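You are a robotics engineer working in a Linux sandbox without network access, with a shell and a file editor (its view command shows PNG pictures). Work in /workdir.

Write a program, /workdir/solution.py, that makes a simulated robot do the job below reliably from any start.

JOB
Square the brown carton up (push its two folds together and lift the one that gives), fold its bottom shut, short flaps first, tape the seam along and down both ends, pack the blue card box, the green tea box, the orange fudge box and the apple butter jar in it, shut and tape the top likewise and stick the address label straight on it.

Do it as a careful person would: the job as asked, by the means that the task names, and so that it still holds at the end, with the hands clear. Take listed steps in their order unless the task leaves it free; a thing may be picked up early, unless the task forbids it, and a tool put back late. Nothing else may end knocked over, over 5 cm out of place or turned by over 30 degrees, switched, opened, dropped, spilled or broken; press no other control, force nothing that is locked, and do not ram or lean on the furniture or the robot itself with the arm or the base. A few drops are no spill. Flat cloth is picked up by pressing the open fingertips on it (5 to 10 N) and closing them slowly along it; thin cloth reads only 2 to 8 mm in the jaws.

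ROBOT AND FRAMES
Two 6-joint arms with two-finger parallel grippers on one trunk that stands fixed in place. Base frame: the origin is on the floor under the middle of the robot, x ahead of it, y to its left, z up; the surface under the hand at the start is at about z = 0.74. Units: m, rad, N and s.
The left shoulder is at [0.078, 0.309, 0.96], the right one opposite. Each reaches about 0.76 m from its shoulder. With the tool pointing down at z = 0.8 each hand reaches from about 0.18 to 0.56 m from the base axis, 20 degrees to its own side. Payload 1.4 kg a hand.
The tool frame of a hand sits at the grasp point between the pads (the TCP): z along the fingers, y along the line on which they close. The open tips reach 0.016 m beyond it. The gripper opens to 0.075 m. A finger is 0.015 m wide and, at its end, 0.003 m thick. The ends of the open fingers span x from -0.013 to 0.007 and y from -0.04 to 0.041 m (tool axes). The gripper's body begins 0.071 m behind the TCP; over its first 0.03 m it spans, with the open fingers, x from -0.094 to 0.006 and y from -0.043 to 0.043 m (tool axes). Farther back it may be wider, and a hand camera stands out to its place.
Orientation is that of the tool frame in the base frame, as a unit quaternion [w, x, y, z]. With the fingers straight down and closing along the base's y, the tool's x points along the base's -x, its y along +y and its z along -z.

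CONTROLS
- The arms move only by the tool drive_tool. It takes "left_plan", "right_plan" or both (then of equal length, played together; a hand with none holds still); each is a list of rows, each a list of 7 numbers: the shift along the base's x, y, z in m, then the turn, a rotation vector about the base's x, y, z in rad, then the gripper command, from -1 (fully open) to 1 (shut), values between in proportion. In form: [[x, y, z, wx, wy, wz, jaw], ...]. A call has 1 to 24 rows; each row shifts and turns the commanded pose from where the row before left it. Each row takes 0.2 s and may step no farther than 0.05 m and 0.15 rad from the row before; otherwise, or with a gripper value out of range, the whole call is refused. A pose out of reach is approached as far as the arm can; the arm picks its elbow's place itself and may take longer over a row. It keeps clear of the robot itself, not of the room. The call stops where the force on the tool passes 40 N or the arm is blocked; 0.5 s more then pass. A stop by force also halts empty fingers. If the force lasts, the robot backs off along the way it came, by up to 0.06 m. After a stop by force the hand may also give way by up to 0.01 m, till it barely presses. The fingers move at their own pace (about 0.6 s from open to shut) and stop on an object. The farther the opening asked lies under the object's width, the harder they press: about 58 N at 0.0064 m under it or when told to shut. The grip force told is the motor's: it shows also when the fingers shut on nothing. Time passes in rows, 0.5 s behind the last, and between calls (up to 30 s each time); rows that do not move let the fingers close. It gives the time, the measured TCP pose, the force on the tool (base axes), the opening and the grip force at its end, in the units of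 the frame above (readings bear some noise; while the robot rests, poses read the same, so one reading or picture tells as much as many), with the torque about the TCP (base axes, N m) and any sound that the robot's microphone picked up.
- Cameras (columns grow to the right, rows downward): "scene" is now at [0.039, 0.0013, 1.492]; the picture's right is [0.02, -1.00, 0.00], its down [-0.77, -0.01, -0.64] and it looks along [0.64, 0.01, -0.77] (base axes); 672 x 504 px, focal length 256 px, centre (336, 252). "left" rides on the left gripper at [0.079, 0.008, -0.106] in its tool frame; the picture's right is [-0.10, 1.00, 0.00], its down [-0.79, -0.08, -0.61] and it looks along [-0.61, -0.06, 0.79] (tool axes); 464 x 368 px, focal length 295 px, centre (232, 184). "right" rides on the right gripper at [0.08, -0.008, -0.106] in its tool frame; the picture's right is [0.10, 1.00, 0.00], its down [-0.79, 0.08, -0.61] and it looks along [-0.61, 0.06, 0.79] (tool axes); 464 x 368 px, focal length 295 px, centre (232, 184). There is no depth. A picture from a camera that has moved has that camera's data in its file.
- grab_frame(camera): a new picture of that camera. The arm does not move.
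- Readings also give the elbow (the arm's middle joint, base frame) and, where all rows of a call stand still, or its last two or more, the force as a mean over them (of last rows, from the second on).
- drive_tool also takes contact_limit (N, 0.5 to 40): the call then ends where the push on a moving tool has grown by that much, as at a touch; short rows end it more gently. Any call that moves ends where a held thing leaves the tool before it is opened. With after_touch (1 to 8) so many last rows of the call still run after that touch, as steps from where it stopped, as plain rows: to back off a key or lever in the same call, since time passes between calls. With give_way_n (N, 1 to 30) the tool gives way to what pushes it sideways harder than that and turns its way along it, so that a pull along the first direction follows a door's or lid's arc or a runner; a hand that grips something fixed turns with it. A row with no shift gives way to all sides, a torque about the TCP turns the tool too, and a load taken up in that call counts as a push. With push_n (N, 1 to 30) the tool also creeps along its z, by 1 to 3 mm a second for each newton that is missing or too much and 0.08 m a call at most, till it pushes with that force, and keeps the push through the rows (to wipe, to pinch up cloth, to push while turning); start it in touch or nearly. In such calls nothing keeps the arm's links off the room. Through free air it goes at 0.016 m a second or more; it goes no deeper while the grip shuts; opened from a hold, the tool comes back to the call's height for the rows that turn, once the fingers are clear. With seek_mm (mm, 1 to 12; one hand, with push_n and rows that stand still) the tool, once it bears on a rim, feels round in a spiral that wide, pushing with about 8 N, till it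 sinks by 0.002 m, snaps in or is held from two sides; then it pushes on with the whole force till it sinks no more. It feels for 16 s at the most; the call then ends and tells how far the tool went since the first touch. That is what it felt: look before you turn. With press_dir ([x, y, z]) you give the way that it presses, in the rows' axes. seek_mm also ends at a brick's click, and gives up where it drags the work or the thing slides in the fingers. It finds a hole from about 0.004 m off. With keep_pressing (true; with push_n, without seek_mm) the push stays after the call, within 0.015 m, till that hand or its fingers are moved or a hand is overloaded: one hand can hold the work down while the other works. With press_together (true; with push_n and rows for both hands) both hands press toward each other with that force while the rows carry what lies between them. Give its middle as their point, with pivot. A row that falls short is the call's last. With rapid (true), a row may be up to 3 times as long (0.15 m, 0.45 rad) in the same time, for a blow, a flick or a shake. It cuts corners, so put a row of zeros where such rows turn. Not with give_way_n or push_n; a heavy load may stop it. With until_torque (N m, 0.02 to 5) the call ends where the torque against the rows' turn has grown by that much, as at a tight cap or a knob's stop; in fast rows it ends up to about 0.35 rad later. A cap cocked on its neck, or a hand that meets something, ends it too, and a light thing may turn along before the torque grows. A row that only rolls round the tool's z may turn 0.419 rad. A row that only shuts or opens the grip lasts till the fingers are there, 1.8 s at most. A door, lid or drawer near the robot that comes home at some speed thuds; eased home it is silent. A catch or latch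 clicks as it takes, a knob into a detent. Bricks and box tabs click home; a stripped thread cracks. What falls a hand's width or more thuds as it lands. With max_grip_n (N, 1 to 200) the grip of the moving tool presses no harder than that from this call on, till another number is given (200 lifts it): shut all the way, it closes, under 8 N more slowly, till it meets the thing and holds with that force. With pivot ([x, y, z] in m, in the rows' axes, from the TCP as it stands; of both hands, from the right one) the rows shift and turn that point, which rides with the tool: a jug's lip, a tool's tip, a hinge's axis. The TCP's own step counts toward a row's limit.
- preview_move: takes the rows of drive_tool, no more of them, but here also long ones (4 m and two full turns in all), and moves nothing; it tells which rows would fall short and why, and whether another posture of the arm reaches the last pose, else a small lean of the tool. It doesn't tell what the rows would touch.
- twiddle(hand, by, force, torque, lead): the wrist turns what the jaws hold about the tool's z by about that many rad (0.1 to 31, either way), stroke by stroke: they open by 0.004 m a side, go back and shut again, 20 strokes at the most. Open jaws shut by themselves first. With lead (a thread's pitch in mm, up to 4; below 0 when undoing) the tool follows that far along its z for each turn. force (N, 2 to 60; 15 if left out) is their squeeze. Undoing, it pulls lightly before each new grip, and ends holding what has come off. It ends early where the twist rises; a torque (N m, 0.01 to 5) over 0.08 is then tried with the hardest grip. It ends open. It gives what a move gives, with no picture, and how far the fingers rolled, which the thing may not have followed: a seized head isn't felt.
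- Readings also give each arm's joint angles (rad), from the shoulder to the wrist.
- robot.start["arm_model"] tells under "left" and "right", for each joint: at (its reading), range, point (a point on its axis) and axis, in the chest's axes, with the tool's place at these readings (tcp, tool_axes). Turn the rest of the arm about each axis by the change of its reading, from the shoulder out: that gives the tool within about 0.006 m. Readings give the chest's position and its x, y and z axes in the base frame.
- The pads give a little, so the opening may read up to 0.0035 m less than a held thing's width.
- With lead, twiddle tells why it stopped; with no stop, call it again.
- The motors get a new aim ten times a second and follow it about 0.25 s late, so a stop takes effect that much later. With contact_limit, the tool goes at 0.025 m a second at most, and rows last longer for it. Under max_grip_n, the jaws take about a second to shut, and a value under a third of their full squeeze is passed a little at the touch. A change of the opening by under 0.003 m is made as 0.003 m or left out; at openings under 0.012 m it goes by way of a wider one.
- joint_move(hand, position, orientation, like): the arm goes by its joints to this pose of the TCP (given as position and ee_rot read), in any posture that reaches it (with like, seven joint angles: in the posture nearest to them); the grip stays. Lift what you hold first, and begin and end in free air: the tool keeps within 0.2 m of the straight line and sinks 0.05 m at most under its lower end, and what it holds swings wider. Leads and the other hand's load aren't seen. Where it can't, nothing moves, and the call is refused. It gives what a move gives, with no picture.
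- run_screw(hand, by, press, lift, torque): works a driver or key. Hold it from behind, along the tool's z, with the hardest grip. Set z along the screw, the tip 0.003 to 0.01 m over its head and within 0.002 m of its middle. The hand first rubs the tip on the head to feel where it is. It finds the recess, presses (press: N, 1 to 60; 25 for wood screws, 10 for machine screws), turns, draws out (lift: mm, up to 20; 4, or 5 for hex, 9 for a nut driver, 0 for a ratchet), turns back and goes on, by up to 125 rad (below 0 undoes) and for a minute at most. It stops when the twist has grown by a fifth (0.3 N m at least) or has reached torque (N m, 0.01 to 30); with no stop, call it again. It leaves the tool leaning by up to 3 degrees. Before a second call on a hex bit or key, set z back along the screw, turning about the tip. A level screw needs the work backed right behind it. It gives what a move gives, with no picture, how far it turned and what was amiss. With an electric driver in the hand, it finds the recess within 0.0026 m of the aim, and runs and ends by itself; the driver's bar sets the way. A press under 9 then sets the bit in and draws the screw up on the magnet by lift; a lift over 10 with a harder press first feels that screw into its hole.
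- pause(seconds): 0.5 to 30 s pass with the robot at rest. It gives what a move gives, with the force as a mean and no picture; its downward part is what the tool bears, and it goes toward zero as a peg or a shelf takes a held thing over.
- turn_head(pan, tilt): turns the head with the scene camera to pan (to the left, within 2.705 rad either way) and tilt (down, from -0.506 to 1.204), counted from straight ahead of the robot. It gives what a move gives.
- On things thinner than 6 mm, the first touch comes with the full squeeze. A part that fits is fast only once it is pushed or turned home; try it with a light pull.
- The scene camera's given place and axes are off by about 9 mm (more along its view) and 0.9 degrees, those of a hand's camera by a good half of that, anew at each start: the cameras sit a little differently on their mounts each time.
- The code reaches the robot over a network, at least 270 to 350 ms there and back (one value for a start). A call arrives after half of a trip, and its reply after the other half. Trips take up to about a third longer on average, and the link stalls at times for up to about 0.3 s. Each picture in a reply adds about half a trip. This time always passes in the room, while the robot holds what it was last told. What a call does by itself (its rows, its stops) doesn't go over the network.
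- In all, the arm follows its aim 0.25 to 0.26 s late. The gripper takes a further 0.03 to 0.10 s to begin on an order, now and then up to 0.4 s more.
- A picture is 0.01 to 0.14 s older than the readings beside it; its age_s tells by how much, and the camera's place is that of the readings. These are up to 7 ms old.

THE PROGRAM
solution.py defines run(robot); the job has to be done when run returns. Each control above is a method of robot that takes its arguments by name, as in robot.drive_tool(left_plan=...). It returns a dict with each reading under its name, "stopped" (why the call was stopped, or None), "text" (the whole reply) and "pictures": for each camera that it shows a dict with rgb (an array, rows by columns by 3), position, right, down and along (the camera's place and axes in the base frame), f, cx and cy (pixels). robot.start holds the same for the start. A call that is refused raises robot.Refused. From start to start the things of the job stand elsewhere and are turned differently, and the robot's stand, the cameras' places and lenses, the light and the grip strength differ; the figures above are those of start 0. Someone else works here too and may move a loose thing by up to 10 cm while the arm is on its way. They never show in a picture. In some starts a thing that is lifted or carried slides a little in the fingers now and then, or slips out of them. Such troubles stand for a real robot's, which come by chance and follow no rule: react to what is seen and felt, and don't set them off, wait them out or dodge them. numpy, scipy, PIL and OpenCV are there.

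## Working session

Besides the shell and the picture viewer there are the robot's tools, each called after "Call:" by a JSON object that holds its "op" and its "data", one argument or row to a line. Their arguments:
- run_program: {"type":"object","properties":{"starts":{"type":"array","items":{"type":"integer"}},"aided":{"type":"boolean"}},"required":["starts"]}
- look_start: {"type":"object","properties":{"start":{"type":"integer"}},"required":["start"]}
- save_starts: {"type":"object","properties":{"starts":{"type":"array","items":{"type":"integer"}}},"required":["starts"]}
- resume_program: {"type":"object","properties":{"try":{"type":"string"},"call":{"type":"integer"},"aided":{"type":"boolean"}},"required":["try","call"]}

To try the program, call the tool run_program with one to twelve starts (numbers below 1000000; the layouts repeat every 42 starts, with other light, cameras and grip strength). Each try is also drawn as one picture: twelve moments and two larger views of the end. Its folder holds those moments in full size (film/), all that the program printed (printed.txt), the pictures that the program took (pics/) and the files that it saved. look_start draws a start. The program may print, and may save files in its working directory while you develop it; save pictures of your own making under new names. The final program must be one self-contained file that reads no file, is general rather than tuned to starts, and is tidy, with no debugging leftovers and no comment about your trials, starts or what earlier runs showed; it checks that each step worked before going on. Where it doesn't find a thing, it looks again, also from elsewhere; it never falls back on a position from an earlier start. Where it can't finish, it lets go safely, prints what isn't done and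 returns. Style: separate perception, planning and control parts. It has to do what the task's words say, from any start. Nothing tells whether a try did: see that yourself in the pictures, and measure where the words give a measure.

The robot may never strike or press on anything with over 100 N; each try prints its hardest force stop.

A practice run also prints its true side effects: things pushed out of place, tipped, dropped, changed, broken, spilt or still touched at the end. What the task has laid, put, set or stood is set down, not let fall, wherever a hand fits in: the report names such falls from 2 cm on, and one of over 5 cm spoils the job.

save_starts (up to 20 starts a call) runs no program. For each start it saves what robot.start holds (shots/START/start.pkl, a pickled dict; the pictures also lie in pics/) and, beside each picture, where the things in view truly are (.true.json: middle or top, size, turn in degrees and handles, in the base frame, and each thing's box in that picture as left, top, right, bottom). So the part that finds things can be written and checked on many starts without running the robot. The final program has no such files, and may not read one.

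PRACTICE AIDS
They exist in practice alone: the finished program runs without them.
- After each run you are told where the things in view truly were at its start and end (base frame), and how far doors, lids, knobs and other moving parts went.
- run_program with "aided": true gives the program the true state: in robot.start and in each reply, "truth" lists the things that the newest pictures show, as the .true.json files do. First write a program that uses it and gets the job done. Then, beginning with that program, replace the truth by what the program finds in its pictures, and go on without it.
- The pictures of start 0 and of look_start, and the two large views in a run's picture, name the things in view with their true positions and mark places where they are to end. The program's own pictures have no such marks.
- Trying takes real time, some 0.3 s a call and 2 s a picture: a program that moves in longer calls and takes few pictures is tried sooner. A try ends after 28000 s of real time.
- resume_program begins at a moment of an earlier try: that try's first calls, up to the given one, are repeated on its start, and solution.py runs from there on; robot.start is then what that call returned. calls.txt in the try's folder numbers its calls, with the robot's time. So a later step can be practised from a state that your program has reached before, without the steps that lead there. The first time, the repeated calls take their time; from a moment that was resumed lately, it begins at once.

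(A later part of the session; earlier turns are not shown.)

```bash
cd /workdir && cat lib.py
```

```text
import numpy as np, pickle, cv2
from scipy.spatial.transform import Rotation as Rot
np.set_printoptions(precision=4,suppress=True,linewidth=200)
J=[0,1,3,4,5,6]
def rotv(v):
    v=np.asarray(v,float); a=np.linalg.norm(v)
    if a<1e-12: return np.eye(3)
    k=v/a; K=np.array([[0,-k[2],k[1]],[k[2],0,-k[0]],[-k[1],k[0],0]])
    return np.eye(3)+np.sin(a)*K+(1-np.cos(a))*K@K
def logr(R): return Rot.from_matrix(R).as_rotvec()
def q2R(q): return Rot.from_quat([q[1],q[2],q[3],q[0]]).as_matrix()
def R2q(R):
    q=Rot.from_matrix(R).as_quat(); return [float(q[3]),float(q[0]),float(q[1]),float(q[2])]
def Rx(d): return rotv([np.radians(d),0,0])
def Ry(d): return rotv([0,np.radians(d),0])
def Rz(d): return rotv([0,0,np.radians(d)])
DOWN=np.diag([-1.,1,-1])
def V(*a): return np.array(a,float)
class Arm:
    def __init__(s,side):
        y=0.3*side
        s.at=V(0,0,np.pi/2,0,np.pi/2,0)
        s.rng=np.array([[-2.58309,3.01942],[-1.53589,2.05949],[0.03491,3.05433],[-1.53589,1.53589],[0.03491,3.10669],[-2.05949,2.05949]])
        s.pt=np.array([[.06,y,.919],[.08,y,.96],[.08,y,1.224],[.325,y,1.284],[.399,y,1.3236],[.4343,y,1.284]])
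        s.ax=np.array([[0,0,-side],[0,1,0],[0,1,0],[0,1,0],[0,0,side],[-side,0,0]],float)
        s.tcp=V(.5653,y,1.2401); s.R=np.array([[0,0,1.],[0,1,0],[-1,0,0]])
    def fk(s,q,full=False):
        R=np.eye(3); t=np.zeros(3); P=[];A=[]
        for i in range(6):
            p=R@s.pt[i]+t; a=R@s.ax[i]; P.append(p);A.append(a)
            Q=rotv(a*(q[i]-s.at[i])); R=Q@R; t=Q@(t-p)+p
        p=R@s.tcp+t
        return (p,R@s.R,np.array(P),np.array(A)) if full else (p,R@s.R)
    def ik(s,p,R,q0,it=60):
        q=np.array(q0,float)
        for _ in range(it):
            pp,RR,P,A=s.fk(q,True)
            e=np.r_[p-pp,0.3*logr(R@RR.T)]
            if np.linalg.norm(e)<1e-4: break
            Jm=np.vstack([np.cross(A,pp-P).T,0.3*A.T])
            dq=Jm.T@np.linalg.solve(Jm@Jm.T+1e-4*np.eye(6),e)
            dq*=min(1,0.4/np.abs(dq).max())
            q=np.clip(q+dq,s.rng[:,0],s.rng[:,1])
        return q,np.linalg.norm(e)
def hand_balls(gap=0.0):
    B=[]
    for sy in(-1,1):
        g=sy*gap/2
        B+=[(0,g+sy*.001,.013,.004),(-.002,g+sy*.003,-.003,.007),(-.004,g+sy*.005,-.022,.01),(-.005,g+sy*.009,-.042,.012),(-.028,g+sy*.008,-.048,.012),(-.006,g+sy*.011,-.06,.013),(-.035,g+sy*.011,-.062,.012),(-.062,g+sy*.011,-.066,.01)]
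        for x in(-.009,-.044,-.079): B+=[(x,sy*.03,-.086,.017),(x,sy*max(.01,gap/2+.016),-.08,.012)]
    B+=[(-.079,0,-.086,.017),(-.009,0,-.086,.017),(-.044,0,-.115,.032),(-.044,0,-.15,.032),(.085,0,-.11,.022),(.045,0,-.115,.009),(.015,0,-.115,.009)]
    return np.array(B)
def arm_balls(h,q,gap=0.0):
    p,R,P,A=ARM[h].fk(q,True); B=hand_balls(gap)
    out=[np.c_[p+B[:,:3]@R.T,B[:,3]]]
    e=P[3]-P[2]; n=np.cross(e,A[2]); n/=np.linalg.norm(n)
    out.append([[*P[4],.035],[*P[3],.04],[*(P[3]+P[4])/2,.035],[*P[2],.05]]+[[*(P[2]+e*t+n*.055*(1-t)),.04] for t in(.15,.35,.55,.75)]+[[*(P[1]+(P[2]-P[1])*t),.04] for t in(.4,.7)])
    return np.vstack(out)
def plat_clear(B):
    d=np.maximum(B[:,:3]-V(.16,.45,.893),V(-.3,-.45,.75)-B[:,:3]); return (np.linalg.norm(np.maximum(d,0),axis=1)-B[:,3]).min()
def ball_dist(A,B): return (np.linalg.norm(A[:,None,:3]-B[None,:,:3],axis=2)-A[:,None,3]-B[None,:,3]).min()
ARM={'left':Arm(1),'right':Arm(-1)}
L,Rr='left','right'
TIP=V(0,0,0.016); KP=V(80,80,80,10,10,10)
def T(p,R,jaw=None): return (np.array(p,float)-R@TIP,R,jaw)
def push_est(h,cmd,q,at=TIP):
    qc,_=ARM[h].ik(*cmd,q); p,R,P,A=ARM[h].fk(q,True)
    return np.linalg.lstsq(np.cross(A,p+R@at-P)/KP[:,None],qc-q,rcond=None)[0]
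RESUME={}
class Bot:
    def __init__(s,robot):
        s.robot=robot; s.r=robot.start; s.log=[]; s.lax=False; s.load={}; s.calls=[]; s.truth={}
        s.jaw={h:(1 if s.r[h+'_finger_force']>2 else 1-2*min(1,s.r[h+'_finger_gap']/.075)) for h in ARM}
        s.note(s.r); s.cmd={h:(s.p(h),s.R(h)) for h in ARM}
        for h,v in RESUME.items(): s.cmd[h]=(np.array(v[0]),np.array(v[1])); s.jaw[h]=v[2]
    def rec(s,r): s.calls.append((dict(s.cmd),{k:v for k,v in r.items() if k not in('pictures','text')},dict(s.jaw))); pickle.dump(s.calls,open('calls.pkl','wb'))
    def note(s,r):
        s.r={**s.r,**r}
        for t in r.get('truth') or []: s.truth[t['name']]=t
        return r
    def p(s,h): return np.array(s.r[h+'_position'])
    def R(s,h): return q2R(s.r[h+'_ee_rot'])
    def q(s,h): return np.array(s.r[h+'_joint angles'])[J]
    def F(s,h): return np.array(s.r[h+'_force'])
    def gap(s,h): return s.r[h+'_finger_gap']
    def rows(s,paths,**kw):
        """paths: hand -> list of (p,R,jaw)"""
        n=max(len(v) for v in paths.values())
        for i in range(0,n,24):
            a={}
            for h,path in paths.items():
                p,R=s.cmd[h]; rows=[]; q=s.q(h); warned=False
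                for pp,RR,j in path[i:i+24]:
                    d=pp-p; w=logr(RR@R.T)
                    k=min(1,0.0499/max(1e-9,np.linalg.norm(d)),0.149/max(1e-9,np.linalg.norm(w)))
                    d=d*k;w=w*k
                    rows.append([*map(float,d),*map(float,w),float(j)]); p,R=p+d,rotv(w)@R; s.jaw[h]=j
                    q,e=ARM[h].ik(p,R,q)
                    if e>0.002 and not warned: print('  IK',h,np.round(p,3),np.round(q,2),round(e,3)); warned=True
                a[h+'_plan']=rows; s.cmd[h]=(p,R)
            r=s.note(s.robot.drive_tool(**a,**kw))
            s.rec(r)
            if r.get('heard') not in(None,'rip'): print('  SND',r['heard'])
            if r['stopped'] or 'short' in r['text']:
                print('  STOP',(r['stopped'] or [l for l in r['text'].split('\n') if 'short' in l][0])[:250])
                for h in paths: s.cmd[h]=(s.p(h),s.R(h))
                s.rec(r)
                if not kw.get('contact_limit') and not s.lax: raise SystemExit
                break
        return r
    def path(s,h,pts,step=0.04,astep=0.12,n=None):
        p,R=s.cmd[h]; out=[]; jaw=s.jaw[h]
        for w in pts:
            p1=p if w[0] is None else np.array(w[0],float); R1=R if w[1] is None else w[1]
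            if len(w)>2 and w[2] is not None: jaw=w[2]
            d=p1-p; a=logr(R1@R.T)
            m=n or int(max(np.linalg.norm(d)/step,np.linalg.norm(a)/astep))+1
            out+=[(p+d*k/m,rotv(a*k/m)@R,jaw) for k in range(1,m+1)]
            p,R=p1,R1
        return out
    def ff(s,h,t,F,M=(0,0,0),at=TIP):
        q,m=aik(h,t[0],t[1]); q=q if m>0 else ARM[h].ik(t[0],t[1],s.q(h))[0]; p,R,P,A=ARM[h].fk(q,True)
        tau=np.cross(A,p+R@at-P)@np.array(F,float)+A@np.array(M,float)
        if h in s.load: tau=tau+np.cross(A,p+R@s.load[h][1]-P)@V(0,0,s.load[h][0])
        return (*ARM[h].fk(q+tau/KP),t[2] if len(t)>2 else None)
    def settle(s,h,t,tol=0.001,n=4):
        for i in range(n):
            e=t[0]-s.p(h)
            if np.linalg.norm(e)<tol: break
            s.rows({h:[(s.cmd[h][0]+e,s.cmd[h][1],s.jaw[h])]})
        s.show(h,t)
    def fine(b,h,t,tol=0.0012,n=8,w=V(1,1,1)):
        b.go(h,*t,step=0.004,quiet=1)
        for i in range(n):
            e=(t[0]+t[1]@TIP-b.tip(h))*w
            if np.abs(e).max()<tol: break
            b.go(h,b.cmd[h][0]+0.7*e,step=0.002,quiet=1)
        b.show(h,t)
    def jgo(s,h,t,step=.12):
        q0,_=aik(h,*s.cmd[h]); t=s.ff(h,t,[0,0,0]); q1,m=aik(h,t[0],t[1]); assert m>0,(m,q1); n=int(np.abs(q1-q0).max()/step)+1
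        s.rows({h:s.path(h,[(*ARM[h].fk(q0+(q1-q0)*k/n),t[2]) for k in range(1,n+1)],step=.045,astep=.14)})
    def stiff(s,h,at=TIP):
        p,R,P,A=ARM[h].fk(s.q(h),True); Jv=np.cross(A,p+R@at-P); return np.linalg.inv(Jv.T@(Jv/KP[:,None]))
    def follow(s,paths,every=2,gain=.6,fmax=7,at=TIP,extra=None,log=False):
        """paths: hand -> [(pose,F)]; integrates the position error into a force"""
        X=extra or {h:np.zeros(3) for h in paths}; n=len(next(iter(paths.values())))
        for i in range(0,n,every):
            s.rows({h:s.path(h,[s.ff(h,t,F+X[h],at=at) for t,F in P[i:i+every]],n=1) for h,P in paths.items()})
            for h,P in paths.items():
                t=P[min(n,i+every)-1][0]; e=t[0]+t[1]@at-s.p(h)-s.R(h)@at
                X[h]=X[h]+gain*s.stiff(h,at)@e; X[h]*=min(1,fmax/np.linalg.norm(X[h]))
                if log: print(h[0],np.round(e*1000).astype(int),np.round(X[h],1),end=' ')
            if log: print()
        return X
    def tip(s,h): return s.p(h)+s.R(h)@TIP
    def go(s,h,p=None,R=None,jaw=None,step=0.04,astep=0.12,quiet=False,**kw):
        path=s.path(h,[(p,R,jaw)],step,astep)
        r=s.rows({h:path},**kw)
        if not quiet: s.show(h,path[-1])
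        return r
    def go2(s,l,r,step=0.04,astep=0.12,**kw):
        n=max(len(s.path(L,[l],step,astep)),len(s.path(Rr,[r],step,astep)))
        a,b=s.path(L,[l],n=n),s.path(Rr,[r],n=n)
        r=s.rows({L:a,Rr:b},**kw); s.show(L,a[-1]); s.show(Rr,b[-1]); return r
    def show(s,h,t=None):
        e='' if t is None else 'err %s %.1fdeg'%(np.round((s.p(h)-t[0])*1000).astype(int),np.degrees(np.linalg.norm(logr(s.R(h)@t[1].T))))
        print('%.0fs'%s.r['time'],h[0],'tip',np.round(s.tip(h)*1000).astype(int),e,'push',np.round(push_est(h,s.cmd[h],s.q(h)),1),'g%.1f'%(s.gap(h)*1000))
    def grip(s,h,jaw,**kw):
        s.jaw[h]=jaw
        r=s.note(s.robot.drive_tool(**{h+'_plan':[[0,0,0,0,0,0,jaw]]},**kw)); s.rec(r); return r
    def pic(s,c,save=True):
        r=s.note(s.robot.grab_frame(camera=c))
        s.log.append(s.r); pickle.dump(s.log,open('log.pkl','wb')); pickle.dump(s.calls,open('calls.pkl','wb'))
        return r['pictures'][c]
    def tr(s):
        o=[]
        for n,t in s.truth.items():
            if 'now' in t: o.append('%s=%d'%(''.join(w[0] for w in n.split()[2:]),t['now']))
        c=s.truth.get('brown carton',{})
        print('   T',' '.join(sorted(x for x in o if not x.endswith('=0'))),c.get('centre'),c.get('yaw'),c.get('tilt'))
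MODEL={'':(0,0,-.0817),' back wall':(0,0,.0817),' left wall':(0,.1117,0),' right wall':(0,-.1117,0)}
for e,sx in(('bottom',-1),('top',1)):
    MODEL.update({' front %s flap'%e:(sx*.051,0,-.0817),' back %s flap'%e:(sx*.051,0,.0817),' left %s flap'%e:(sx*.047,.1117,0),' right %s flap'%e:(sx*.047,-.1117,0)})
def box_pose(b,pic=True):
    if pic: b.pic('scene')
    A=[];B=[]
    for t in b.r['truth']:
        k=t['name'][12:]
        if t['name'].startswith('brown carton') and k in MODEL: A.append(MODEL[k]); B.append(t['pivot'] if 'flap' in k else t['centre'])
    A=np.array(A);B=np.array(B); R=Rot.align_vectors(B-B.mean(0),A-A.mean(0))[0].as_matrix(); c=B.mean(0)-R@A.mean(0)
    fl=' '.join(sorted('%s=%d'%(''.join(w[0] for w in t['name'].split()[2:]),t['now']) for t in b.r['truth'] if abs(t.get('now',0))>=2 and 'back wall' not in t['name']))
    print('   BOX',np.round(c*1000).astype(int),'top',np.round(R[:,0],2),'left',np.round(R[:,1],2),len(A),fl)
    return c,R
def flat_pose(b):
    b.pic('scene'); T_={t['name'][13:]:t for t in b.r['truth']}
    for k,sx,sy in(('front bottom flap',.051,0),('back bottom flap',.051,.16),('left bottom flap',.047,-.03),('back top flap',-.051,.16),('left top flap',-.047,-.03)):
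        if k in T_:
            t=T_[k]; ax=np.array(t['axis']); ax[2]=0; ax*=np.sign(ax[1])/np.linalg.norm(ax); W=np.c_[np.cross(ax,[0,0,1]),ax,[0,0,1]]
            o=np.array(t['pivot'])+W@V(sx,sy,0); o[2]=.74; print('   FLAT',o,np.round(np.degrees(np.arctan2(-ax[0],ax[1])))); return o,W
LO=V(-2.583,-1.536,.035,-1.536,.035,-2.059); HI=V(3.019,2.059,3.054,1.536,3.107,2.059)
def aik(h,p,R):
    """closed form IK, batched: p(...,3), R(...,3,3) -> q(...,6), margin(...)"""
    sg=1 if h==L else -1
    w=p-R@V(.0439,0,.1663)-V(.06,.3*sg,.96); az=np.arctan2(w[...,1],w[...,0]); c,s=np.cos(az),np.sin(az)
    er=np.stack([c,s,0*c],-1); et=np.stack([-s,c,0*c],-1); z=R[...,2]
    yaw=np.arcsin(np.clip((z*et).sum(-1),-1,1)); pit=np.arctan2(-z[...,2],(z*er).sum(-1))
    r=np.hypot(w[...,0],w[...,1])-.02-.074*np.cos(pit); u=w[...,2]+.074*np.sin(pit)
    a,f,d=.264,np.hypot(.245,.06),np.hypot(r,u); k=(d*d-a*a-f*f)/(2*a*f); bend=np.arccos(np.clip(k,-1,1))
    q2=np.arctan2(r,u)-np.arctan2(f*np.sin(bend),a+f*np.cos(bend)); q3=bend+np.arctan2(.06,.245)
    up=er*np.sin(pit)[...,None]+V(0,0,1)*np.cos(pit)[...,None]; side=np.cross(up,z)
    roll=np.arctan2((R[...,0]*side).sum(-1),-(R[...,0]*up).sum(-1))
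    q=np.stack([-sg*az,q2,q3,pit-q2-q3+np.pi/2,np.pi/2+sg*yaw,-sg*roll],-1)
    m=np.minimum(np.minimum(q-LO,HI-q).min(-1),np.where(k>1,(a+f-d)*10,bend-.2))
    return q,m
```

```bash
cd /workdir && cat s1.py s2.py s3.py s4.py
```

```text
def pin(b):
    o,W=flat_pose(b); P=lambda x,y,z:o+W@V(x,y,z)
    RR=W@Rx(22)@DOWN; RL=W@Ry(-25)@Rz(-90)@Ry(-10)@DOWN; e=-.131; yp=-.02
    b.go2(T(P(e-.015,yp,.05),RL,1),T(P(e+.025,-.295,.05),RR,1))
    b.go2(b.ff(L,T(P(e-.015,yp,0),RL),[0,0,-4]),b.ff(Rr,T(P(e+.025,-.295,0),RR),[0,0,-3]),step=0.01)
    z=b.tip(L)[2]-.74
    b.fine(L,T(P(e-.008,yp,z+.006),RL),w=V(.3,.3,1))
    for i in range(4): b.go(L,b.cmd[L][0]+W@V(.005,0,.6*(.74+z+.006-b.tip(L)[2])),step=0.002,quiet=1)
    p=b.tip(L)
    b.go(L,*b.ff(L,T([p[0],p[1],.74+z+.003],RL),W@V(1,0,-10)),step=0.004)
def square(b):
    o,W=flat_pose(b); P=lambda x,y,z:o+W@V(x,y,z); RR=W@Rx(22)@DOWN; e=-.131
    def tip(th):
        a=np.radians(th); c=P(e+.02+np.clip(th-100,0,30)*.002,-.11-.16*np.cos(a)-.0035*np.sin(a),.0035+.16*np.sin(a)-.0035*np.cos(a))
        k=np.clip((th-100)/30,0,1); c=c+W@(V(0,-.002,-.012)*(1-k)+k*.015*V(0,np.cos(a),-np.sin(a))); c[2]=max(c[2],.74)
        return c
    b.go(Rr,*T(P(e+.02,-.283,-.002),RR),step=0.004)
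    b.go(Rr,*b.ff(Rr,T(P(e+.02,-.268,-.001),RR),W@V(0,6,0)),step=0.004); b.pic(Rr); b.show(L)
    dy=(W.T@(b.tip(Rr)-o))[1]+.272; print('dy',dy); o=o+W@V(0,dy,0)
    arc=lambda ts:b.rows({Rr:b.path(Rr,[b.ff(Rr,T(tip(t),RR),W@V(0,np.interp(t,[0,20,60],[6,5,1.5]),0)) for t in ts],step=.008)})
    arc([2,5,8,12,16,22]); b.pic('scene'); b.tr(); b.show(Rr)
    assert any(t['now']>10 for t in b.r['truth'] if t['name'].endswith(('left wall','right wall')))
    arc(range(25,141,5))
    b.note(b.robot.pause(seconds=6)); box_pose(b)
    b.rows({Rr:b.path(Rr,[T(tip(t),RR) for t in range(135,70,-5)],step=.02)})
    b.go(Rr,*T(b.tip(Rr)+W@V(0,-.03,.03),RR))
    b.go(L,b.p(L)+[0,0,.003],b.R(L),step=.01); b.go(L,b.p(L)+W@V(-.02,0,.03));b.go(L,b.p(L)+W@V(0,0,.18))
    box_pose(b)
def slide(b,to):
    o,W=flat_pose(b); R=Rx(10)@DOWN; p=o+W@V(0,-.08,.012); d=V(*to,.74)-o
    b.go(Rr,*T(p+[0,0,.03],R,1),quiet=1)
    b.go(Rr,*b.ff(Rr,T(p,R),[0,0,-4]),step=0.01,quiet=1)
    b.go(Rr,*b.ff(Rr,T(p+d,R),2*d/np.linalg.norm(d)+[0,0,-4]),step=0.01,quiet=1)
    b.go(Rr,*T(p+d+[0,0,.04],R),quiet=1); b.go(Rr,*T([.35,-.45,.86],R),quiet=1)
def side_R(W,sg,roll,inw=55,lean=15):
    return W@Ry(-lean)@Rx(-sg*inw)@Rz(roll)@DOWN
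def flip(b,to,F=7,r0=55):
    c,R=box_pose(b); ay=R[:,1]*np.sign(R[1,1]); ay[2]=0; ay/=np.linalg.norm(ay); W=np.c_[np.cross(ay,[0,0,1]),ay,[0,0,1]]
    def hands(c,d,roll,F=0):
        o=[]
        for h,sg in((L,1),(Rr,-1)):
            t=T(c+W@V(0,sg*(.1135+.003+d),0),side_R(W,sg,sg*roll),1)
            o.append(b.ff(h,t,W@V(0,-sg*F,0)))
        return o
    b.go2(*hands(c+[0,0,.16],.04,-r0)); b.go2(*hands(c,.03,-r0)); b.go2(*hands(c,0,-r0),step=.008)
    b.go2(*hands(c,0,-r0,F),step=.008)
    top=V(*to,.74+.175); b.go2(*hands(top,0,-r0,F),step=.015); box_pose(b)
    for r in np.linspace(-r0,r0,3)[1:]: b.go2(*hands(top,0,r,F),astep=.1); box_pose(b)
    return hands
def flipP(b,h,to,gam=25,cam=1,yaw=0):
    sg=1 if h==L else -1
    c,R=box_pose(b); ay=R[:,1]*np.sign(R[1,1]); ay[2]=0; ay/=np.linalg.norm(ay); W=np.c_[np.cross(ay,[0,0,1]),ay,[0,0,1]]
    piv=V(c[0],c[1],.74)+W@V(.131,0,0)
    def pose(phi,piv,W,off=0,jaw=None,back=0):
        Rb=W@Ry(phi); Rp=W@Ry(max(phi,30)); R=Rp@Rz(-sg*gam)@Ry(-90)@Rz(90*sg*cam)@DOWN
        edge=piv+Rb@V(-.262,0,.165)
        return (edge+Rp@V(.012-back,0,off),R,jaw)
    b.go(h,*pose(0,piv,W,.02,-1,.07)); b.go(h,*pose(0,piv,W,.025,-1),step=.015)
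    b.rows({h:b.path(h,[pose(f,piv,W,.036,-1) for f in range(0,31,5)],step=.015)}); box_pose(b)
    b.rows({h:b.path(h,[pose(30,piv,W,.036*(1-k),-1+2*k) for k in np.linspace(0,1,9)],n=1)}); b.show(h); box_pose(b)
    up=V(0,0,.012)
    b.rows({h:b.path(h,[pose(f,piv+(V(*to,.74)-W@V(.083,0,0)-piv)*(f-30)/60+up,W,0,1) for f in range(35,91,5)],step=.02)}); b.show(h); box_pose(b)
    b.go(h,b.cmd[h][0]-up,step=.005); box_pose(b)
    b.grip(h,0); b.go(h,b.cmd[h][0]+[-.004,0,.035],Ry(-12)@b.cmd[h][1]); box_pose(b)
def stand_pose(b):
    c,R=box_pose(b); ay=R[:,1]*np.sign(R[1,1]); ay[2]=0; ay/=np.linalg.norm(ay); W=np.c_[np.cross(ay,[0,0,1]),ay,[0,0,1]]
    return c+V(0,0,.051),W
def shorts(b,end=150,r=.06):
    c,W=stand_pose(b)
    def tip(h,th,off=.005,F=0):
        sg=1 if h==L else -1; a=np.radians(th)
        t=T(c+W@V(.02*min(1,max(th,0)/90),sg*(.1117-r*np.sin(a)+off*np.cos(a)),-.004+r*np.cos(a)+off*np.sin(a)),W@Ry(-15)@Rx(-sg*np.interp(th,[0,90,150],[50,38,20]))@Rz(-sg*90)@DOWN,1)
        return b.ff(h,t,W@V(0,-sg*np.cos(a),-np.sin(a))*F)
    for h,sg in((L,1),(Rr,-1)): b.go(h,*T(c+W@V(0,sg*.15,.11),tip(h,0)[1],1),quiet=1)
    b.go2(tip(L,0,.02),tip(Rr,0,.02))
    for ths in(range(-5,91,5),range(95,end+1,5)):
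        b.rows({h:b.path(h,[tip(h,t,F=np.interp(t,[0,20,150],[0,2.5,8])) for t in ths],n=1) for h in ARM}); b.show(L); b.show(Rr); box_pose(b)
    b.note(b.robot.pause(seconds=6))
    b.rows({h:b.path(h,[tip(h,t) for t in range(end,60,-10)],n=1) for h in ARM}); box_pose(b)
    b.go2(*[T(c+W@V(0,sg*.11,.11),tip(h,0)[1],1) for h,sg in((L,1),(Rr,-1))]); box_pose(b)
def longs(b):
    c,W=stand_pose(b)
    RR={L:W@Ry(-30)@Rx(-45)@Rz(-90)@DOWN,Rr:W@Ry(-22)@Rx(40)@Rz(70)@DOWN}
    def tip(h,th,r=.06,off=.005):
        sg=-1 if h==L else 1; a=np.radians(th)
        return T(c+W@V(sg*(.0817-r*np.sin(a)+off*np.cos(a)),sg*.006*np.cos(a)-sg*.02*np.sin(a)**2,r*np.cos(a)+off*np.sin(a)),RR[h],1),W@V(-sg*np.cos(a),0,-np.sin(a))*np.interp(th,[-5,5,90],[0,2.8,6])
    b.go2(T(c+W@V(-.11,.03,.11),RR[L],1),T(c+W@V(.10,0,.10),RR[Rr],1))
    b.go2(tip(L,0,.04,.02)[0],tip(Rr,0,off=.02)[0])
    b.go(L,*b.ff(L,tip(L,0,.04,.003)[0],W@V(1,0,0)),step=.005)
    b.follow({Rr:[tip(Rr,t) for t in range(-10,91,5)]},every=3,log=True); box_pose(b)
    b.go(Rr,*b.ff(Rr,tip(Rr,90)[0],V(0,0,-12)),step=.005)
    b.go(L,*tip(L,0,.066,.012)[0],step=.01)
    b.follow({L:[tip(L,t,.064) for t in range(-10,91,5)]},every=3,log=True); box_pose(b); b.show(L); b.show(Rr)
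    b.note(b.robot.pause(seconds=10))
    b.go2(*[(b.p(h)+[0,0,.07],RR[h]) for h in(L,Rr)],step=.01); box_pose(b)
def gunR(s,el):
    e=np.radians(el); z=V(0,0,1); u=-(np.cos(e)*s+np.sin(e)*z); v=-np.sin(e)*s+np.cos(e)*z; return np.c_[u,v,np.cross(u,v)]
GP=V(-.197,.0325,-.004); GR=Ry(-8)@Rz(180)@DOWN
def gun_t(p,R,jaw=1): return (p+R@GP,R@GR,jaw)
ROLLER=-GR.T@GP
def gun_truth(b):
    for t in b.r['truth']:
        if 'tape' in t['name']: print('  ',{k:v for k,v in t.items() if k not in('box','foot_top_z')})
def look(b,h,at,d,R):
    o=V(.08,0,-.106); al=V(-.61,0,.79)
    b.go(h,V(*at)-R@(o+al*d),R,quiet=1); return b.pic(h)
def pick_gun(b,hp,yaw):
    p=V(*hp)+Rz(yaw)@V(.034,0,0); R=Rz(24)@GR
    b.go(Rr,p+[0,0,.12],Rz(110)@Ry(-8)@Rz(180)@DOWN,-1,quiet=1)
    b.go(Rr,p+[0,0,.08],R,-1); b.fine(Rr,(p+[0,0,-.004],R,-1)); b.grip(Rr,1); b.show(Rr); b.grip(Rr,-.3); b.grip(Rr,1)
    b.pic('scene'); gun_truth(b)
    b.go(Rr,p+[0,0,.10],R,step=.015); b.pic('scene'); gun_truth(b)

GLOAD=(4.5,GR.T@(V(-.155,.05,0)-GP))
def roller(b): return b.p(Rr)+b.R(Rr)@ROLLER
def hold_flaps(b,c,W,y=.06):
    R=W@Rx(-48)@Rz(-90)@DOWN; j=-.45
    b.go(L,*T(c+W@V(0,y+.06,.10),R,j),quiet=1); b.go(L,*T(c+W@V(0,y,.05),R,j),quiet=1)
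    b.rows({L:b.path(L,[b.ff(L,T(c+W@V(0,y,z),R,j),[0,0,-F]) for z,F in((.03,3),(.015,9),(.002,17))],step=.006)}); b.show(L)
def gmove(b,c,W,pts,**kw):
    s=W[:,1]
    b.rows({Rr:b.path(Rr,[b.ff(Rr,gun_t(c+W@V(0,y,z),gunR(s,el)),W@V(0,fy,fz),at=ROLLER) for y,z,el,fy,fz in pts],**{'step':.008,'astep':.05,**kw})})
    u=W.T@(b.R(Rr)@GR.T)[:,0]
    print('%.0fs roller'%b.r['time'],np.round(W.T@(roller(b)-c)*1000).astype(int),'want',pts[-1][:3],'el %.0f'%np.degrees(np.arctan2(-u[2],-u[1])),'F',np.round(W.T@b.F(Rr),1))
def turn(b,to,yaw):
    c,W=stand_pose(b); y0=np.degrees(np.arctan2(W[1,0],W[0,0])); RR={L:Ry(-15)@Rx(-50)@DOWN,Rr:Ry(-15)@Rx(50)@DOWN}
    def hands(c,W,d,z,F=0): return [b.ff(h,T(c+W@V(0,sg*(.1135+d),z),RR[h],1),W@V(0,-sg*F,0)) for h,sg in((L,1),(Rr,-1))]
    b.go2(*hands(c,W,.05,.06)); b.go2(*hands(c,W,.02,-.06)); b.go2(*hands(c,W,0,-.06,3),step=.008)
    c=V(*to,c[2]); b.go2(*hands(c,Rz(yaw),.002,-.06,3),step=.005); b.go2(*hands(c,Rz(yaw),.03,-.05)); b.go2(*hands(c,Rz(yaw),.06,.08)); box_pose(b)
def true_roller(b):
    t=[t for t in b.r['truth'] if t['name']=='red tape gun'][0]; G=b.R(Rr)@GR.T
    d=V(*t['centre'])-t['handles'][0]; a=G@V(.0935,.017,0); G=rotv(np.cross(a,d)/np.linalg.norm(a)/np.linalg.norm(d))@G
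    return V(*t['centre'])+G@V(.1405,-.0495,0),G
def rep(b,pic=True):
    cc,W=stand_pose(b); p,G=true_roller(b); u=W.T@G[:,0]
    print('   true',np.round(W.T@(p-cc)*1000).astype(int),'el %.0f'%np.degrees(np.arctan2(-u[2],-u[1])),'w',np.round(W.T@G[:,2],2))
    ex=[t for t in b.r['truth'] if 'tape' in t['name'] and 'gun' not in t['name']]
    if ex: print(ex)
    return p-roller(b)
def gfollow(b,c,W,pts,X,every=2,seg=.008):
    """pts: y,z,el,normal angle (0=+y,-90=down),force"""
    P=[]
    for a,e in zip(pts,pts[1:]):
        a,e=V(*a),V(*e); n=int(max(np.linalg.norm((e-a)[:2])/seg,abs(e[2]-a[2])/3))+1; P+=[a+(e-a)*k/n for k in range(1,n+1)]
    for i in range(0,len(P),every):
        rows=[]
        for y,z,el,na,F in P[i:i+every]:
            n=W@V(0,np.cos(np.radians(na)),np.sin(np.radians(na))); p=c+W@V(0,y,z)
            rows.append(b.ff(Rr,gun_t(p,gunR(W[:,1],el)),n*F+X,at=ROLLER))
        b.rows({Rr:b.path(Rr,rows,step=.04)})
        e=p-roller(b)
        if F>0: e-=n*(e@n)
        K=b.stiff(Rr,ROLLER)
        if F>0:
            B=np.c_[W[:,0],np.cross(W[:,0],n)]; Kt=B.T@K@B; X=X+.6*B@Kt@B.T@e
        else: X=X+.6*K@e
        X*=min(1,6/np.linalg.norm(X))
    print('%.0fs roller'%b.r['time'],np.round(W.T@(roller(b)-c)*1000).astype(int),'want',pts[-1][:3],'X',np.round(W.T@X,1))
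    return X
def gfollow(b,c,W,pts,X,every=2,seg=.007,log=False):
    """pts: y,z,el,normal angle (0=+y,-90=down),force"""
    P=[]
    for a,e in zip(pts,pts[1:]):
        a,e=V(*a),V(*e); n=int(max(np.linalg.norm((e-a)[:2])/seg,abs(e[2]-a[2])/3,abs(e[4]-a[4])/1.5))+1; P+=[a+(e-a)*k/n for k in range(1,n+1)]
    for i in range(0,len(P),every):
        rows=[]
        for y,z,el,na,F in P[i:i+every]:
            n=W@V(0,np.cos(np.radians(na)),np.sin(np.radians(na))); p=c+W@V(0,y,z)
            if F>0: p=p+n*np.clip((roller(b)-p)@n,-.015,.015); X=X-n*(X@n)
            rows.append(b.ff(Rr,gun_t(p,gunR(W[:,1],el)),n*F+X,at=ROLLER))
        r=b.rows({Rr:b.path(Rr,rows,step=.04)})
        e=p-roller(b); K=b.stiff(Rr,ROLLER)
        if F>0:
            B=np.c_[W[:,0],np.cross(W[:,0],n)]; X=X+.6*B@np.linalg.solve(B.T@np.linalg.inv(K)@B,B.T@e)
        else: X=X+.6*K@e
        X*=min(1,5/np.linalg.norm(X))
        if log: print(np.round(W.T@(roller(b)-c)*1000).astype(int)[1:],'%.0f'%el,r.get('heard') or '',end='; ')
    print('%.0fs roller'%b.r['time'],np.round(W.T@(roller(b)-c)*1000).astype(int),'X',np.round(W.T@X,1))
    return X
def turn(b,to,yaw):
    c,W=stand_pose(b); y0=np.degrees(np.arctan2(W[1,0],W[0,0]))
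    def hands(c,y,d,z,F=0):
        W=Rz(y); return [b.ff(h,T(c+W@V(0,sg*(.1135+d),z),Rz(y*.6)@Ry(-15)@Rx(-50*sg)@DOWN,1),W@V(0,-sg*F,0)) for h,sg in((L,1),(Rr,-1))]
    b.go2(*hands(c,y0,.05,.06)); b.go2(*hands(c,y0,.02,-.06)); b.go2(*hands(c,y0,0,-.06,3),step=.008)
    e=V(*to,c[2]); P=[hands(c+(e-c)*k,y0+(yaw-y0)*k,.002,-.06,3) for k in np.linspace(0,1,25)[1:]]
    b.rows({L:[p[0] for p in P],Rr:[p[1] for p in P]})
    b.go2(*hands(e,yaw,.03,-.05)); b.go2(*hands(e,yaw,.03,.04)); box_pose(b)
gb=np.array([(0,0,0,.028),(-.05,.02,0,.03),(-.117,.056,0,.062)]+[(u,.0325,0,.02) for u in(-.19,-.23,-.28)])
def gunballs(c,W,pts):
    out=[];mm=9
    for y,z,el in pts:
        p=c+W@V(0,y,z); G=gunR(W[:,1],el); t=gun_t(p,G); q,m=aik(Rr,t[0],t[1]); mm=min(mm,m)
        A=arm_balls(Rr,q,.022); out+=[A,np.c_[p+gb[:,:3]@G.T,gb[:,3]]]; mm=min(mm,plat_clear(A)*10)
    return np.vstack(out),mm
def search(c,W,B,tips,gap=0):
    res=[]
    for tp in tips:
      for az in range(0,360,15):
        for tilt in(0,15,30,45,60):
          for roll in range(0,360,30):
            R=W@Rz(az)@Ry(tilt)@Rz(roll)@DOWN; t=T(c+W@V(*tp),R); q,m=aik(L,t[0],R)
            if m<.2: continue
            A=arm_balls(L,q,gap)
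            if (A[16:,2]-A[16:,3]).min()<c[2]+.005: continue
            res.append((min(ball_dist(A,B),plat_clear(A)),round(float(m),2),tp,az,tilt,roll))
    res.sort(key=lambda r:-r[0]); return res[:3]
def gfollow(b,c,W,pts,X,every=2,seg=.007,track=None):
    """pts: y,z,el,Fy,Fz ; track: axis (1|2) whose nominal is the measured place"""
    P=[]
    for a,e in zip(pts,pts[1:]):
        a,e=V(*a),V(*e); n=int(max(np.linalg.norm((e-a)[:2])/seg,abs(e[2]-a[2])/3,np.abs(e-a)[3:].max()/1.5))+1; P+=[a+(e-a)*k/n for k in range(1,n+1)]
    for i in range(0,len(P),every):
        rows=[]; m=W.T@(roller(b)-c)
        for y,z,el,fy,fz in P[i:i+every]:
            p=V(0,y,z); F=V(0,fy,fz)
            if track: p[track]+=np.clip(m[track]-p[track],-.02,.02)
            X=X*(F==0); rows.append(b.ff(Rr,gun_t(c+W@p,gunR(W[:,1],el)),W@(F+X),at=ROLLER))
        r=b.rows({Rr:b.path(Rr,rows,step=.04)})
        m=W.T@(roller(b)-c); C=W.T@np.linalg.inv(b.stiff(Rr,ROLLER))@W; k=F==0
        X[k]+=.6*np.linalg.solve(C[k][:,k],(p-m)[k]); X=np.clip(X,-3,3)
        print(np.round(m*1000).astype(int)[1:],r.get('heard') or '',end='; ')
    print('X',np.round(X,1))
    return X
def padR(W,sg,al,lean,flip):
    """open hand whose outer finger's pad edge meets the end wall on side sg; returns R and the contact point in the tool frame"""
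    R=W@Ry(-lean)@Rx(-sg*al)@Rz(flip)@DOWN
    return R,V(0,np.sign((R.T@W[:,1])[1])*sg*.0375,.014)
def tumble_path(c,W,d=.022,back=-.09):
    g=V(-.1668+d,0,.184-d); out=[]
    for phi in range(0,91,5):
        e=np.interp(phi,[0,45],[.0834,back]); out.append(V(c[0],c[1],.74)+W@(V(e,0,0)+Ry(phi)@g))
    return np.array(out)
def pad_search(c,W,h):
    sg=1 if h==L else -1; P=tumble_path(c,W)+W@V(0,sg*.1135,0); res=[]
    for al in(25,30,35,40,50):
        for lean in range(-30,61,10):
            for flip in(0,180):
                R,at=padR(W,sg,al,lean,flip); q,m=aik(h,P-R@at,np.broadcast_to(R,(len(P),3,3))); res.append((round(float(m.min()),2),al,lean,flip))
    return sorted(res)[::-1]
def tumble(b,to,yaw,F=5,d=.022):
    c,W0=stand_pose(b); y0=np.degrees(np.arctan2(W0[1,0],W0[0,0])); g=V(-.1668+d,0,.184-d); foot=V(c[0],c[1],.74)
    LEAN={L:10,Rr:48}
    def hands(p,y,out=0,F=0):
        o={}; W=Rz(y)
        for h,sg in((L,1),(Rr,-1)):
            R,at=padR(W,sg,35,LEAN[h],0); o[h]=b.ff(h,(p+W@V(0,sg*(.1135+out),0)-R@at,R,-1),W@V(0,-sg*F,0)+[0,0,.13*F],at=at)
        return o
    p0=foot+W0@(V(.0834,0,0)+g)
    for h in ARM: b.jgo(h,hands(p0+[0,0,.05],y0,.03)[h])
    b.go2(*hands(p0,y0,.015).values(),step=.02); b.go2(*hands(p0,y0,0).values(),step=.008); b.go2(*hands(p0,y0,0,F).values(),step=.006); box_pose(b)
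    def seg(phis):
        P=[]
        for phi in phis:
            k=np.clip(phi/45,0,1); y=y0+(yaw-y0)*k; e=(foot+W0@V(.0834,0,0))*(1-k)+k*(V(*to,.74)+Rz(yaw)@V(-.09,0,0))
            P.append(hands(e+Rz(y)@Ry(phi)@g+[0,0,np.interp(phi,[0,15,40,50,85,90],[0,.01,.01,-.003,-.003,0])],y,0,F))
        b.rows({h:[p[h] for p in P] for h in ARM}); b.show(L); b.show(Rr); box_pose(b)
        return e+Rz(y)@Ry(phi)@g
    seg(np.arange(2,25,2)); seg(np.arange(26,47,2)); seg(np.arange(48,69,2.5)); p=seg(np.arange(70,91,2.5))
    b.go2(*hands(p,yaw,.015).values(),step=.01); b.go2(*hands(p+[0,0,.05],yaw,.03).values()); box_pose(b)
```

```bash
cd /workdir && for r in 049 050 052 053; do echo "== $r"; sed -n '/^def run/,$p' runs/${r}_start19/solution.py; done; cat vis.py cs.py; cat shots/0/pics/*scene*.true.json | head -c 5000; ls shots/0/pics
```

```text
== 049
def run(robot):
    b=Bot(robot); b.load[Rr]=GLOAD
    c,W=stand_pose(b); c0=c; c=c-rep(b); X=V(0,0,0); EL=55
    B,m=gunballs(c0,W,[(-.02,.014,90),(.04,.014,80),(.105,.014,EL),(.127,0,EL),(.127,-.06,EL)]); r=search(c0,W,B,[(.06,.05,0)])[0]; print(r)
    X=gfollow(b,c,W,[(-.16,-.05,92,0,0),(-.13,-.055,92,0,0),(-.127,-.055,92,4.5,0),(-.127,0,92,4.5,0)],X,track=None); rep(b)
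    X=gfollow(b,c,W,[(-.127,0,92,4.5,0),(-.127,.012,92,2.5,0),(-.127,.02,92,2.5,0),(-.11,.02,92,0,0),(-.11,.014,92,0,-5)],X); rep(b)
    X=gfollow(b,c,W,[(-.11,.014,92,0,-5),(-.03,.014,90,0,-5)],X,track=2); rep(b)
    R=W@Rz(r[3])@Ry(r[4])@Rz(r[5])@DOWN; p=c0+W@V(*r[2])
    b.go(L,b.p(L)+W@V(0,.0,.03),b.R(L),step=.01,quiet=1); b.go(L,*T(p+[0,0,.03],R,1),quiet=1); b.go(L,*b.ff(L,T(p,R,1),[0,0,-20]),step=.006)
    X=gfollow(b,c,W,[(-.03,.014,90,0,-5),(.10,.014,EL,0,-5)],X,track=2); rep(b)
    X=gfollow(b,c,W,[(.10,.014,EL,0,-5),(.118,.012,EL,0,-3),(.135,.008,EL,0,0),(.135,-.008,EL,0,0),(.127,-.008,EL,-4.5,0),(.127,-.045,EL,-4.5,0)],X); rep(b)

== 050
def run(robot):
    b=Bot(robot); b.load[Rr]=GLOAD
    c,W=stand_pose(b)
    b.go(Rr,*b.ff(Rr,gun_t(c+W@V(0,.17,-.02),gunR(W[:,1],56)),[0,0,0]),step=.01)
    b.go(Rr,*b.ff(Rr,gun_t(c+W@V(0,.16,.05),gunR(W[:,1],70)),[0,0,0]),step=.02)
    b.go(Rr,*b.ff(Rr,gun_t(c+W@V(0,-.17,.05),gunR(W[:,1],90)),[0,0,0]),step=.03)
    b.go(L,b.p(L)+W@V(0,.0,.03),b.R(L),step=.01,quiet=1); b.jgo(L,T([.3,.25,1.0],Ry(-20)@DOWN))
    b.jgo(Rr,gun_t(V(.46,-.44,.92),gunR(V(0,1,0),80))); b.pic('scene')
    p=V(.380,-.563,.765); R=Rz(24)@GR
    b.jgo(Rr,(p+[0,0,.15],R,1)); b.go(Rr,*b.ff(Rr,(p+[0,0,.02],R,1),[0,0,0]),step=.02); b.go(Rr,*b.ff(Rr,(p,R,1),[0,0,-1]),step=.005); del b.load[Rr]
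    b.go(Rr,p,R); b.grip(Rr,-1); b.go(Rr,p+[0,0,.1],R); b.pic('scene'); gun_truth(b)
    b.jgo(Rr,T([.40,-.35,1.0],Ry(-20)@DOWN))
    turn(b,(.40,-.16),-10); b.jgo(L,T([.3,.25,1.0],Ry(-20)@DOWN))
    c,W=stand_pose(b); look(b,Rr,c+W@V(0,-.11,-.03),.2,Rx(35)@Rz(90)@DOWN)

== 052
def run(robot):
    b=Bot(robot); b.jgo(Rr,T([.40,-.35,1.0],Ry(-20)@DOWN,1))
    R=Ry(-78)@Rz(-90)@DOWN; e=V(.508,.14,.815)
    b.go(L,*T([.42,.12,1.0],Ry(-30)@DOWN,.3),quiet=1)
    b.jgo(L,T(e+[-.03,0,.07],R,.3)); b.fine(L,T(e+[-.02,0,0],R,.3)); b.pic(L)
    b.fine(L,T(e+[.016,0,0],R,.3)); b.pic(L); b.grip(L,1,max_grip_n=20); b.show(L); b.pic(L); b.pic('scene'); lab(b)
    for d in([-.01,0,.003],[-.02,0,.01],[-.02,0,.03],[0,0,.08]):
        b.go(L,b.cmd[L][0]+d,step=.005); b.pic(L); lab(b)
    b.pic('scene')

== 053
def run(robot):
    b=Bot(robot); W=Rz(15); c=V(.494,-.115,.907)
    R=W@Rz(-90)@Ry(-80)@Rz(-90)@DOWN; P=lambda y,z,j=1:T(c+W@V(0,y,z),R,j)
    b.go(L,b.cmd[L][0]+[0,0,.06],quiet=1); b.jgo(L,P(.06,.075)); b.fine(L,P(.06,.06)); b.pic(L); lab(b)
    for y,z in((.06,.045),(.063,.03),(.066,.018),(.068,.006)):
        b.fine(L,P(y,z),n=2); b.pic(L); lab(b)
    b.go(L,b.cmd[L][0]+[0,0,.004],jaw=.75); b.go(L); b.pic(L); lab(b)
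    for i in range(2): b.go(L,b.cmd[L][0]+W@V(0,.015,0),step=.004); b.pic(L); lab(b)
    b.go(L,b.cmd[L][0]+W@V(0,.02,.04),step=.01); b.pic(L); lab(b); box_pose(b); lab(b)

from lib import *
import glob
def load(n): return pickle.load(open(sorted(glob.glob('/workdir/runs/%s_*/log.pkl'%n))[-1],'rb'))
def cam(p): return np.array(p['position']),np.array([p['right'],p['down'],p['along']]),p['f'],p['cx'],p['cy']
def proj(p,X):
    o,M,f,cx,cy=cam(p); Y=(np.asarray(X)-o)@M.T
    return np.stack([cx+f*Y[...,0]/Y[...,2]-.5,cy+f*Y[...,1]/Y[...,2]-.5],-1)
def back(p,uv,z):
    o,M,f,cx,cy=cam(p); uv=np.asarray(uv,float)
    d=np.stack([(uv[...,0]+.5-cx)/f,(uv[...,1]+.5-cy)/f,np.ones(uv.shape[:-1])],-1)@M
    return o+d*((z-o[2])/d[...,2])[...,None]
def ortho(p,z,x0,x1,y0,y1,res,grid=0.01):
    xs=np.arange(x0,x1,res); ys=np.arange(y1,y0,-res)
    X,Y=np.meshgrid(xs,ys); uv=proj(p,np.stack([X,Y,X*0+z],-1)).astype(np.float32)
    im=cv2.remap(np.ascontiguousarray(p['rgb'][...,::-1]),uv[...,0],uv[...,1],cv2.INTER_CUBIC)
    if grid:
        for x in np.arange(np.ceil(x0/grid)*grid,x1,grid):
            for y in np.arange(np.ceil(y0/grid)*grid,y1,grid):
                cv2.circle(im,(int(round((x-x0)/res)),int(round((y1-y)/res))),1,(255,255,0),-1)
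    return im
from vis import *
import json
S={}
for i in range(46):
    s=pickle.load(open(f'shots/{i}/start.pkl','rb')); p=s['pictures']['scene']; im=p['rgb'].astype(float)
    T={t['name']:t for t in json.load(open(f'shots/{i}/pics/000_scene.true.json'))['things']}
    g=np.array([[x,y,.74] for x in np.arange(.33,.55,.01) for y in np.arange(-.1,.3,.01)]); uv=proj(p,g).astype(int); px=im[uv[:,1],uv[:,0]]
    lum=px.mean(1); sat=px.max(1)/(px.min(1)+1); k=(lum>np.percentile(lum,55))&(sat<1.4); w=np.median(px[k],0)
    S.setdefault('tableRGB',[]).append(w)
    def samp(name,box,sh=.22):
        l,t,r,b=box; dx,dy=(r-l)*sh,(b-t)*sh; q=im[int(t+dy):int(b-dy)+1,int(l+dx):int(r-dx)+1].reshape(-1,3)/w+.02
        f=np.c_[np.log(q[:,0]/q[:,1]),np.log(q[:,1]/q[:,2]),q.mean(1)]; S.setdefault(name,[]).append(np.median(f,0))
    for n in('blue card box','green tea box','orange fudge box','apple butter jar','address label','brown carton left bottom flap','brown carton back bottom flap'):
        if n in T: samp(n,T[n]['box'])
    uv=proj(p,V(.45,.75,0)).astype(int); samp('floor',(*(uv-15),*(uv+15)))
    q=px[k]/w; S.setdefault('table sd',[]).append([np.log(q[:,0]/q[:,1]).std(),np.log(q[:,1]/q[:,2]).std(),q.mean(1).std()])
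for n,v in S.items(): print(n,len(v),*[np.round(np.percentile(v,a,axis=0),2) for a in(3,50,97)])
{"time_s": 0.0, "things": [{"name": "blue card box", "centre": [0.436, -0.005, 0.75], "size": [0.09, 0.058, 0.02], "yaw": 36.0, "tilt": 0, "foot_top_z": [0.74, 0.76], "box": [325, 290, 356, 323]}, {"name": "brown carton inside", "top": [0.443, -0.213, 0.823], "size": [0.208, 0.148], "yaw": -97.0}, {"name": "green tea box", "centre": [0.46, 0.165, 0.759], "size": [0.1, 0.052, 0.038], "yaw": 30.0, "tilt": 0, "foot_top_z": [0.74, 0.778], "box": [274, 279, 301, 315]}, {"name": "orange fudge box", "centre": [0.564, 0.06, 0.755], "size": [0.075, 0.048, 0.03], "yaw": -81.0, "tilt": 0, "foot_top_z": [0.74, 0.77], "box": [310, 263, 333, 281]}, {"name": "apple butter jar", "centre": [0.575, 0.272, 0.764], "size": [0.048, 0.048, 0.048], "yaw": -55.0, "tilt": 0, "foot_top_z": [0.74, 0.788], "box": [253, 258, 270, 276]}, {"name": "address label", "centre": [0.712, 0.038, 0.815], "size": [0.076, 0.114, 0.0], "yaw": -98.0, "tilt": 0, "foot_top_z": [0.814, 0.816], "box": [316, 218, 342, 242]}, {"name": "brown carton left bottom flap", "centre": [0.404, -0.178, 0.748], "handles": [[0.369, -0.199, 0.749]], "moves": "turns", "axis": [-0.13, -0.99, 0.03], "pivot": [0.445, -0.183, 0.748], "now": 0.0, "shut_open": [90.0, 0.0], "box": [370, 301, 422, 332]}, {"name": "brown carton front bottom flap", "centre": [0.397, -0.207, 0.742], "handles": [[0.369, -0.167, 0.742]], "moves": "turns", "axis": [0.13, 0.99, 0.0], "pivot": [0.437, -0.212, 0.742], "now": 0.0, "shut_open": [90.0, 0.0], "box": [369, 309, 442, 337]}, {"name": "brown carton left wall", "centre": [0.491, -0.189, 0.748], "moves": "turns", "axis": [-0.99, 0.13, 0.0], "pivot": [0.481, -0.268, 0.749], "now": 2.0, "shut_open": [90.0, 0.0], "box":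 [370, 277, 421, 307]}, {"name": "brown carton back bottom flap", "centre": [0.376, -0.365, 0.751], "handles": [[0.339, -0.397, 0.751]], "moves": "turns", "axis": [-0.13, -0.99, 0.0], "pivot": [0.416, -0.371, 0.751], "now": 0.0, "shut_open": [90.0, 0.0], "box": [422, 308, 500, 344]}, {"name": "brown carton back wall", "centre": [0.467, -0.377, 0.751], "moves": "turns", "axis": [-0.99, 0.13, 0.0], "pivot": [0.452, -0.486, 0.749], "now": 178.0, "shut_open": [90.0, 0.0], "box": [419, 281, 495, 318]}, {"name": "brown carton left top flap", "centre": [0.578, -0.2, 0.748], "handles": [[0.61, -0.204, 0.748]], "moves": "turns", "axis": [0.13, 0.99, -0.03], "pivot": [0.538, -0.195, 0.748], "now": 0.0, "shut_open": [90.0, 0.0], "box": [373, 259, 419, 282]}, {"name": "brown carton front top flap", "centre": [0.578, -0.23, 0.742], "handles": [[0.61, -0.235, 0.742]], "moves": "turns", "axis": [-0.13, -0.99, 0.0], "pivot": [0.538, -0.225, 0.742], "now": 0.0, "shut_open": [90.0, 0.0]}, {"name": "brown carton back top flap", "centre": [0.557, -0.389, 0.751], "handles": [[0.589, -0.393, 0.751]], "moves": "turns", "axis": [0.13, 0.99, 0.0], "pivot": [0.517, -0.384, 0.751], "now": 0.0, "shut_open": [90.0, 0.0], "box": [422, 266, 486, 289]}]}000_left.json
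000_left.png
000_left.true.json
000_right.json
000_right.png
000_right.true.json
000_scene.json
000_scene.png
000_scene.true.json
```

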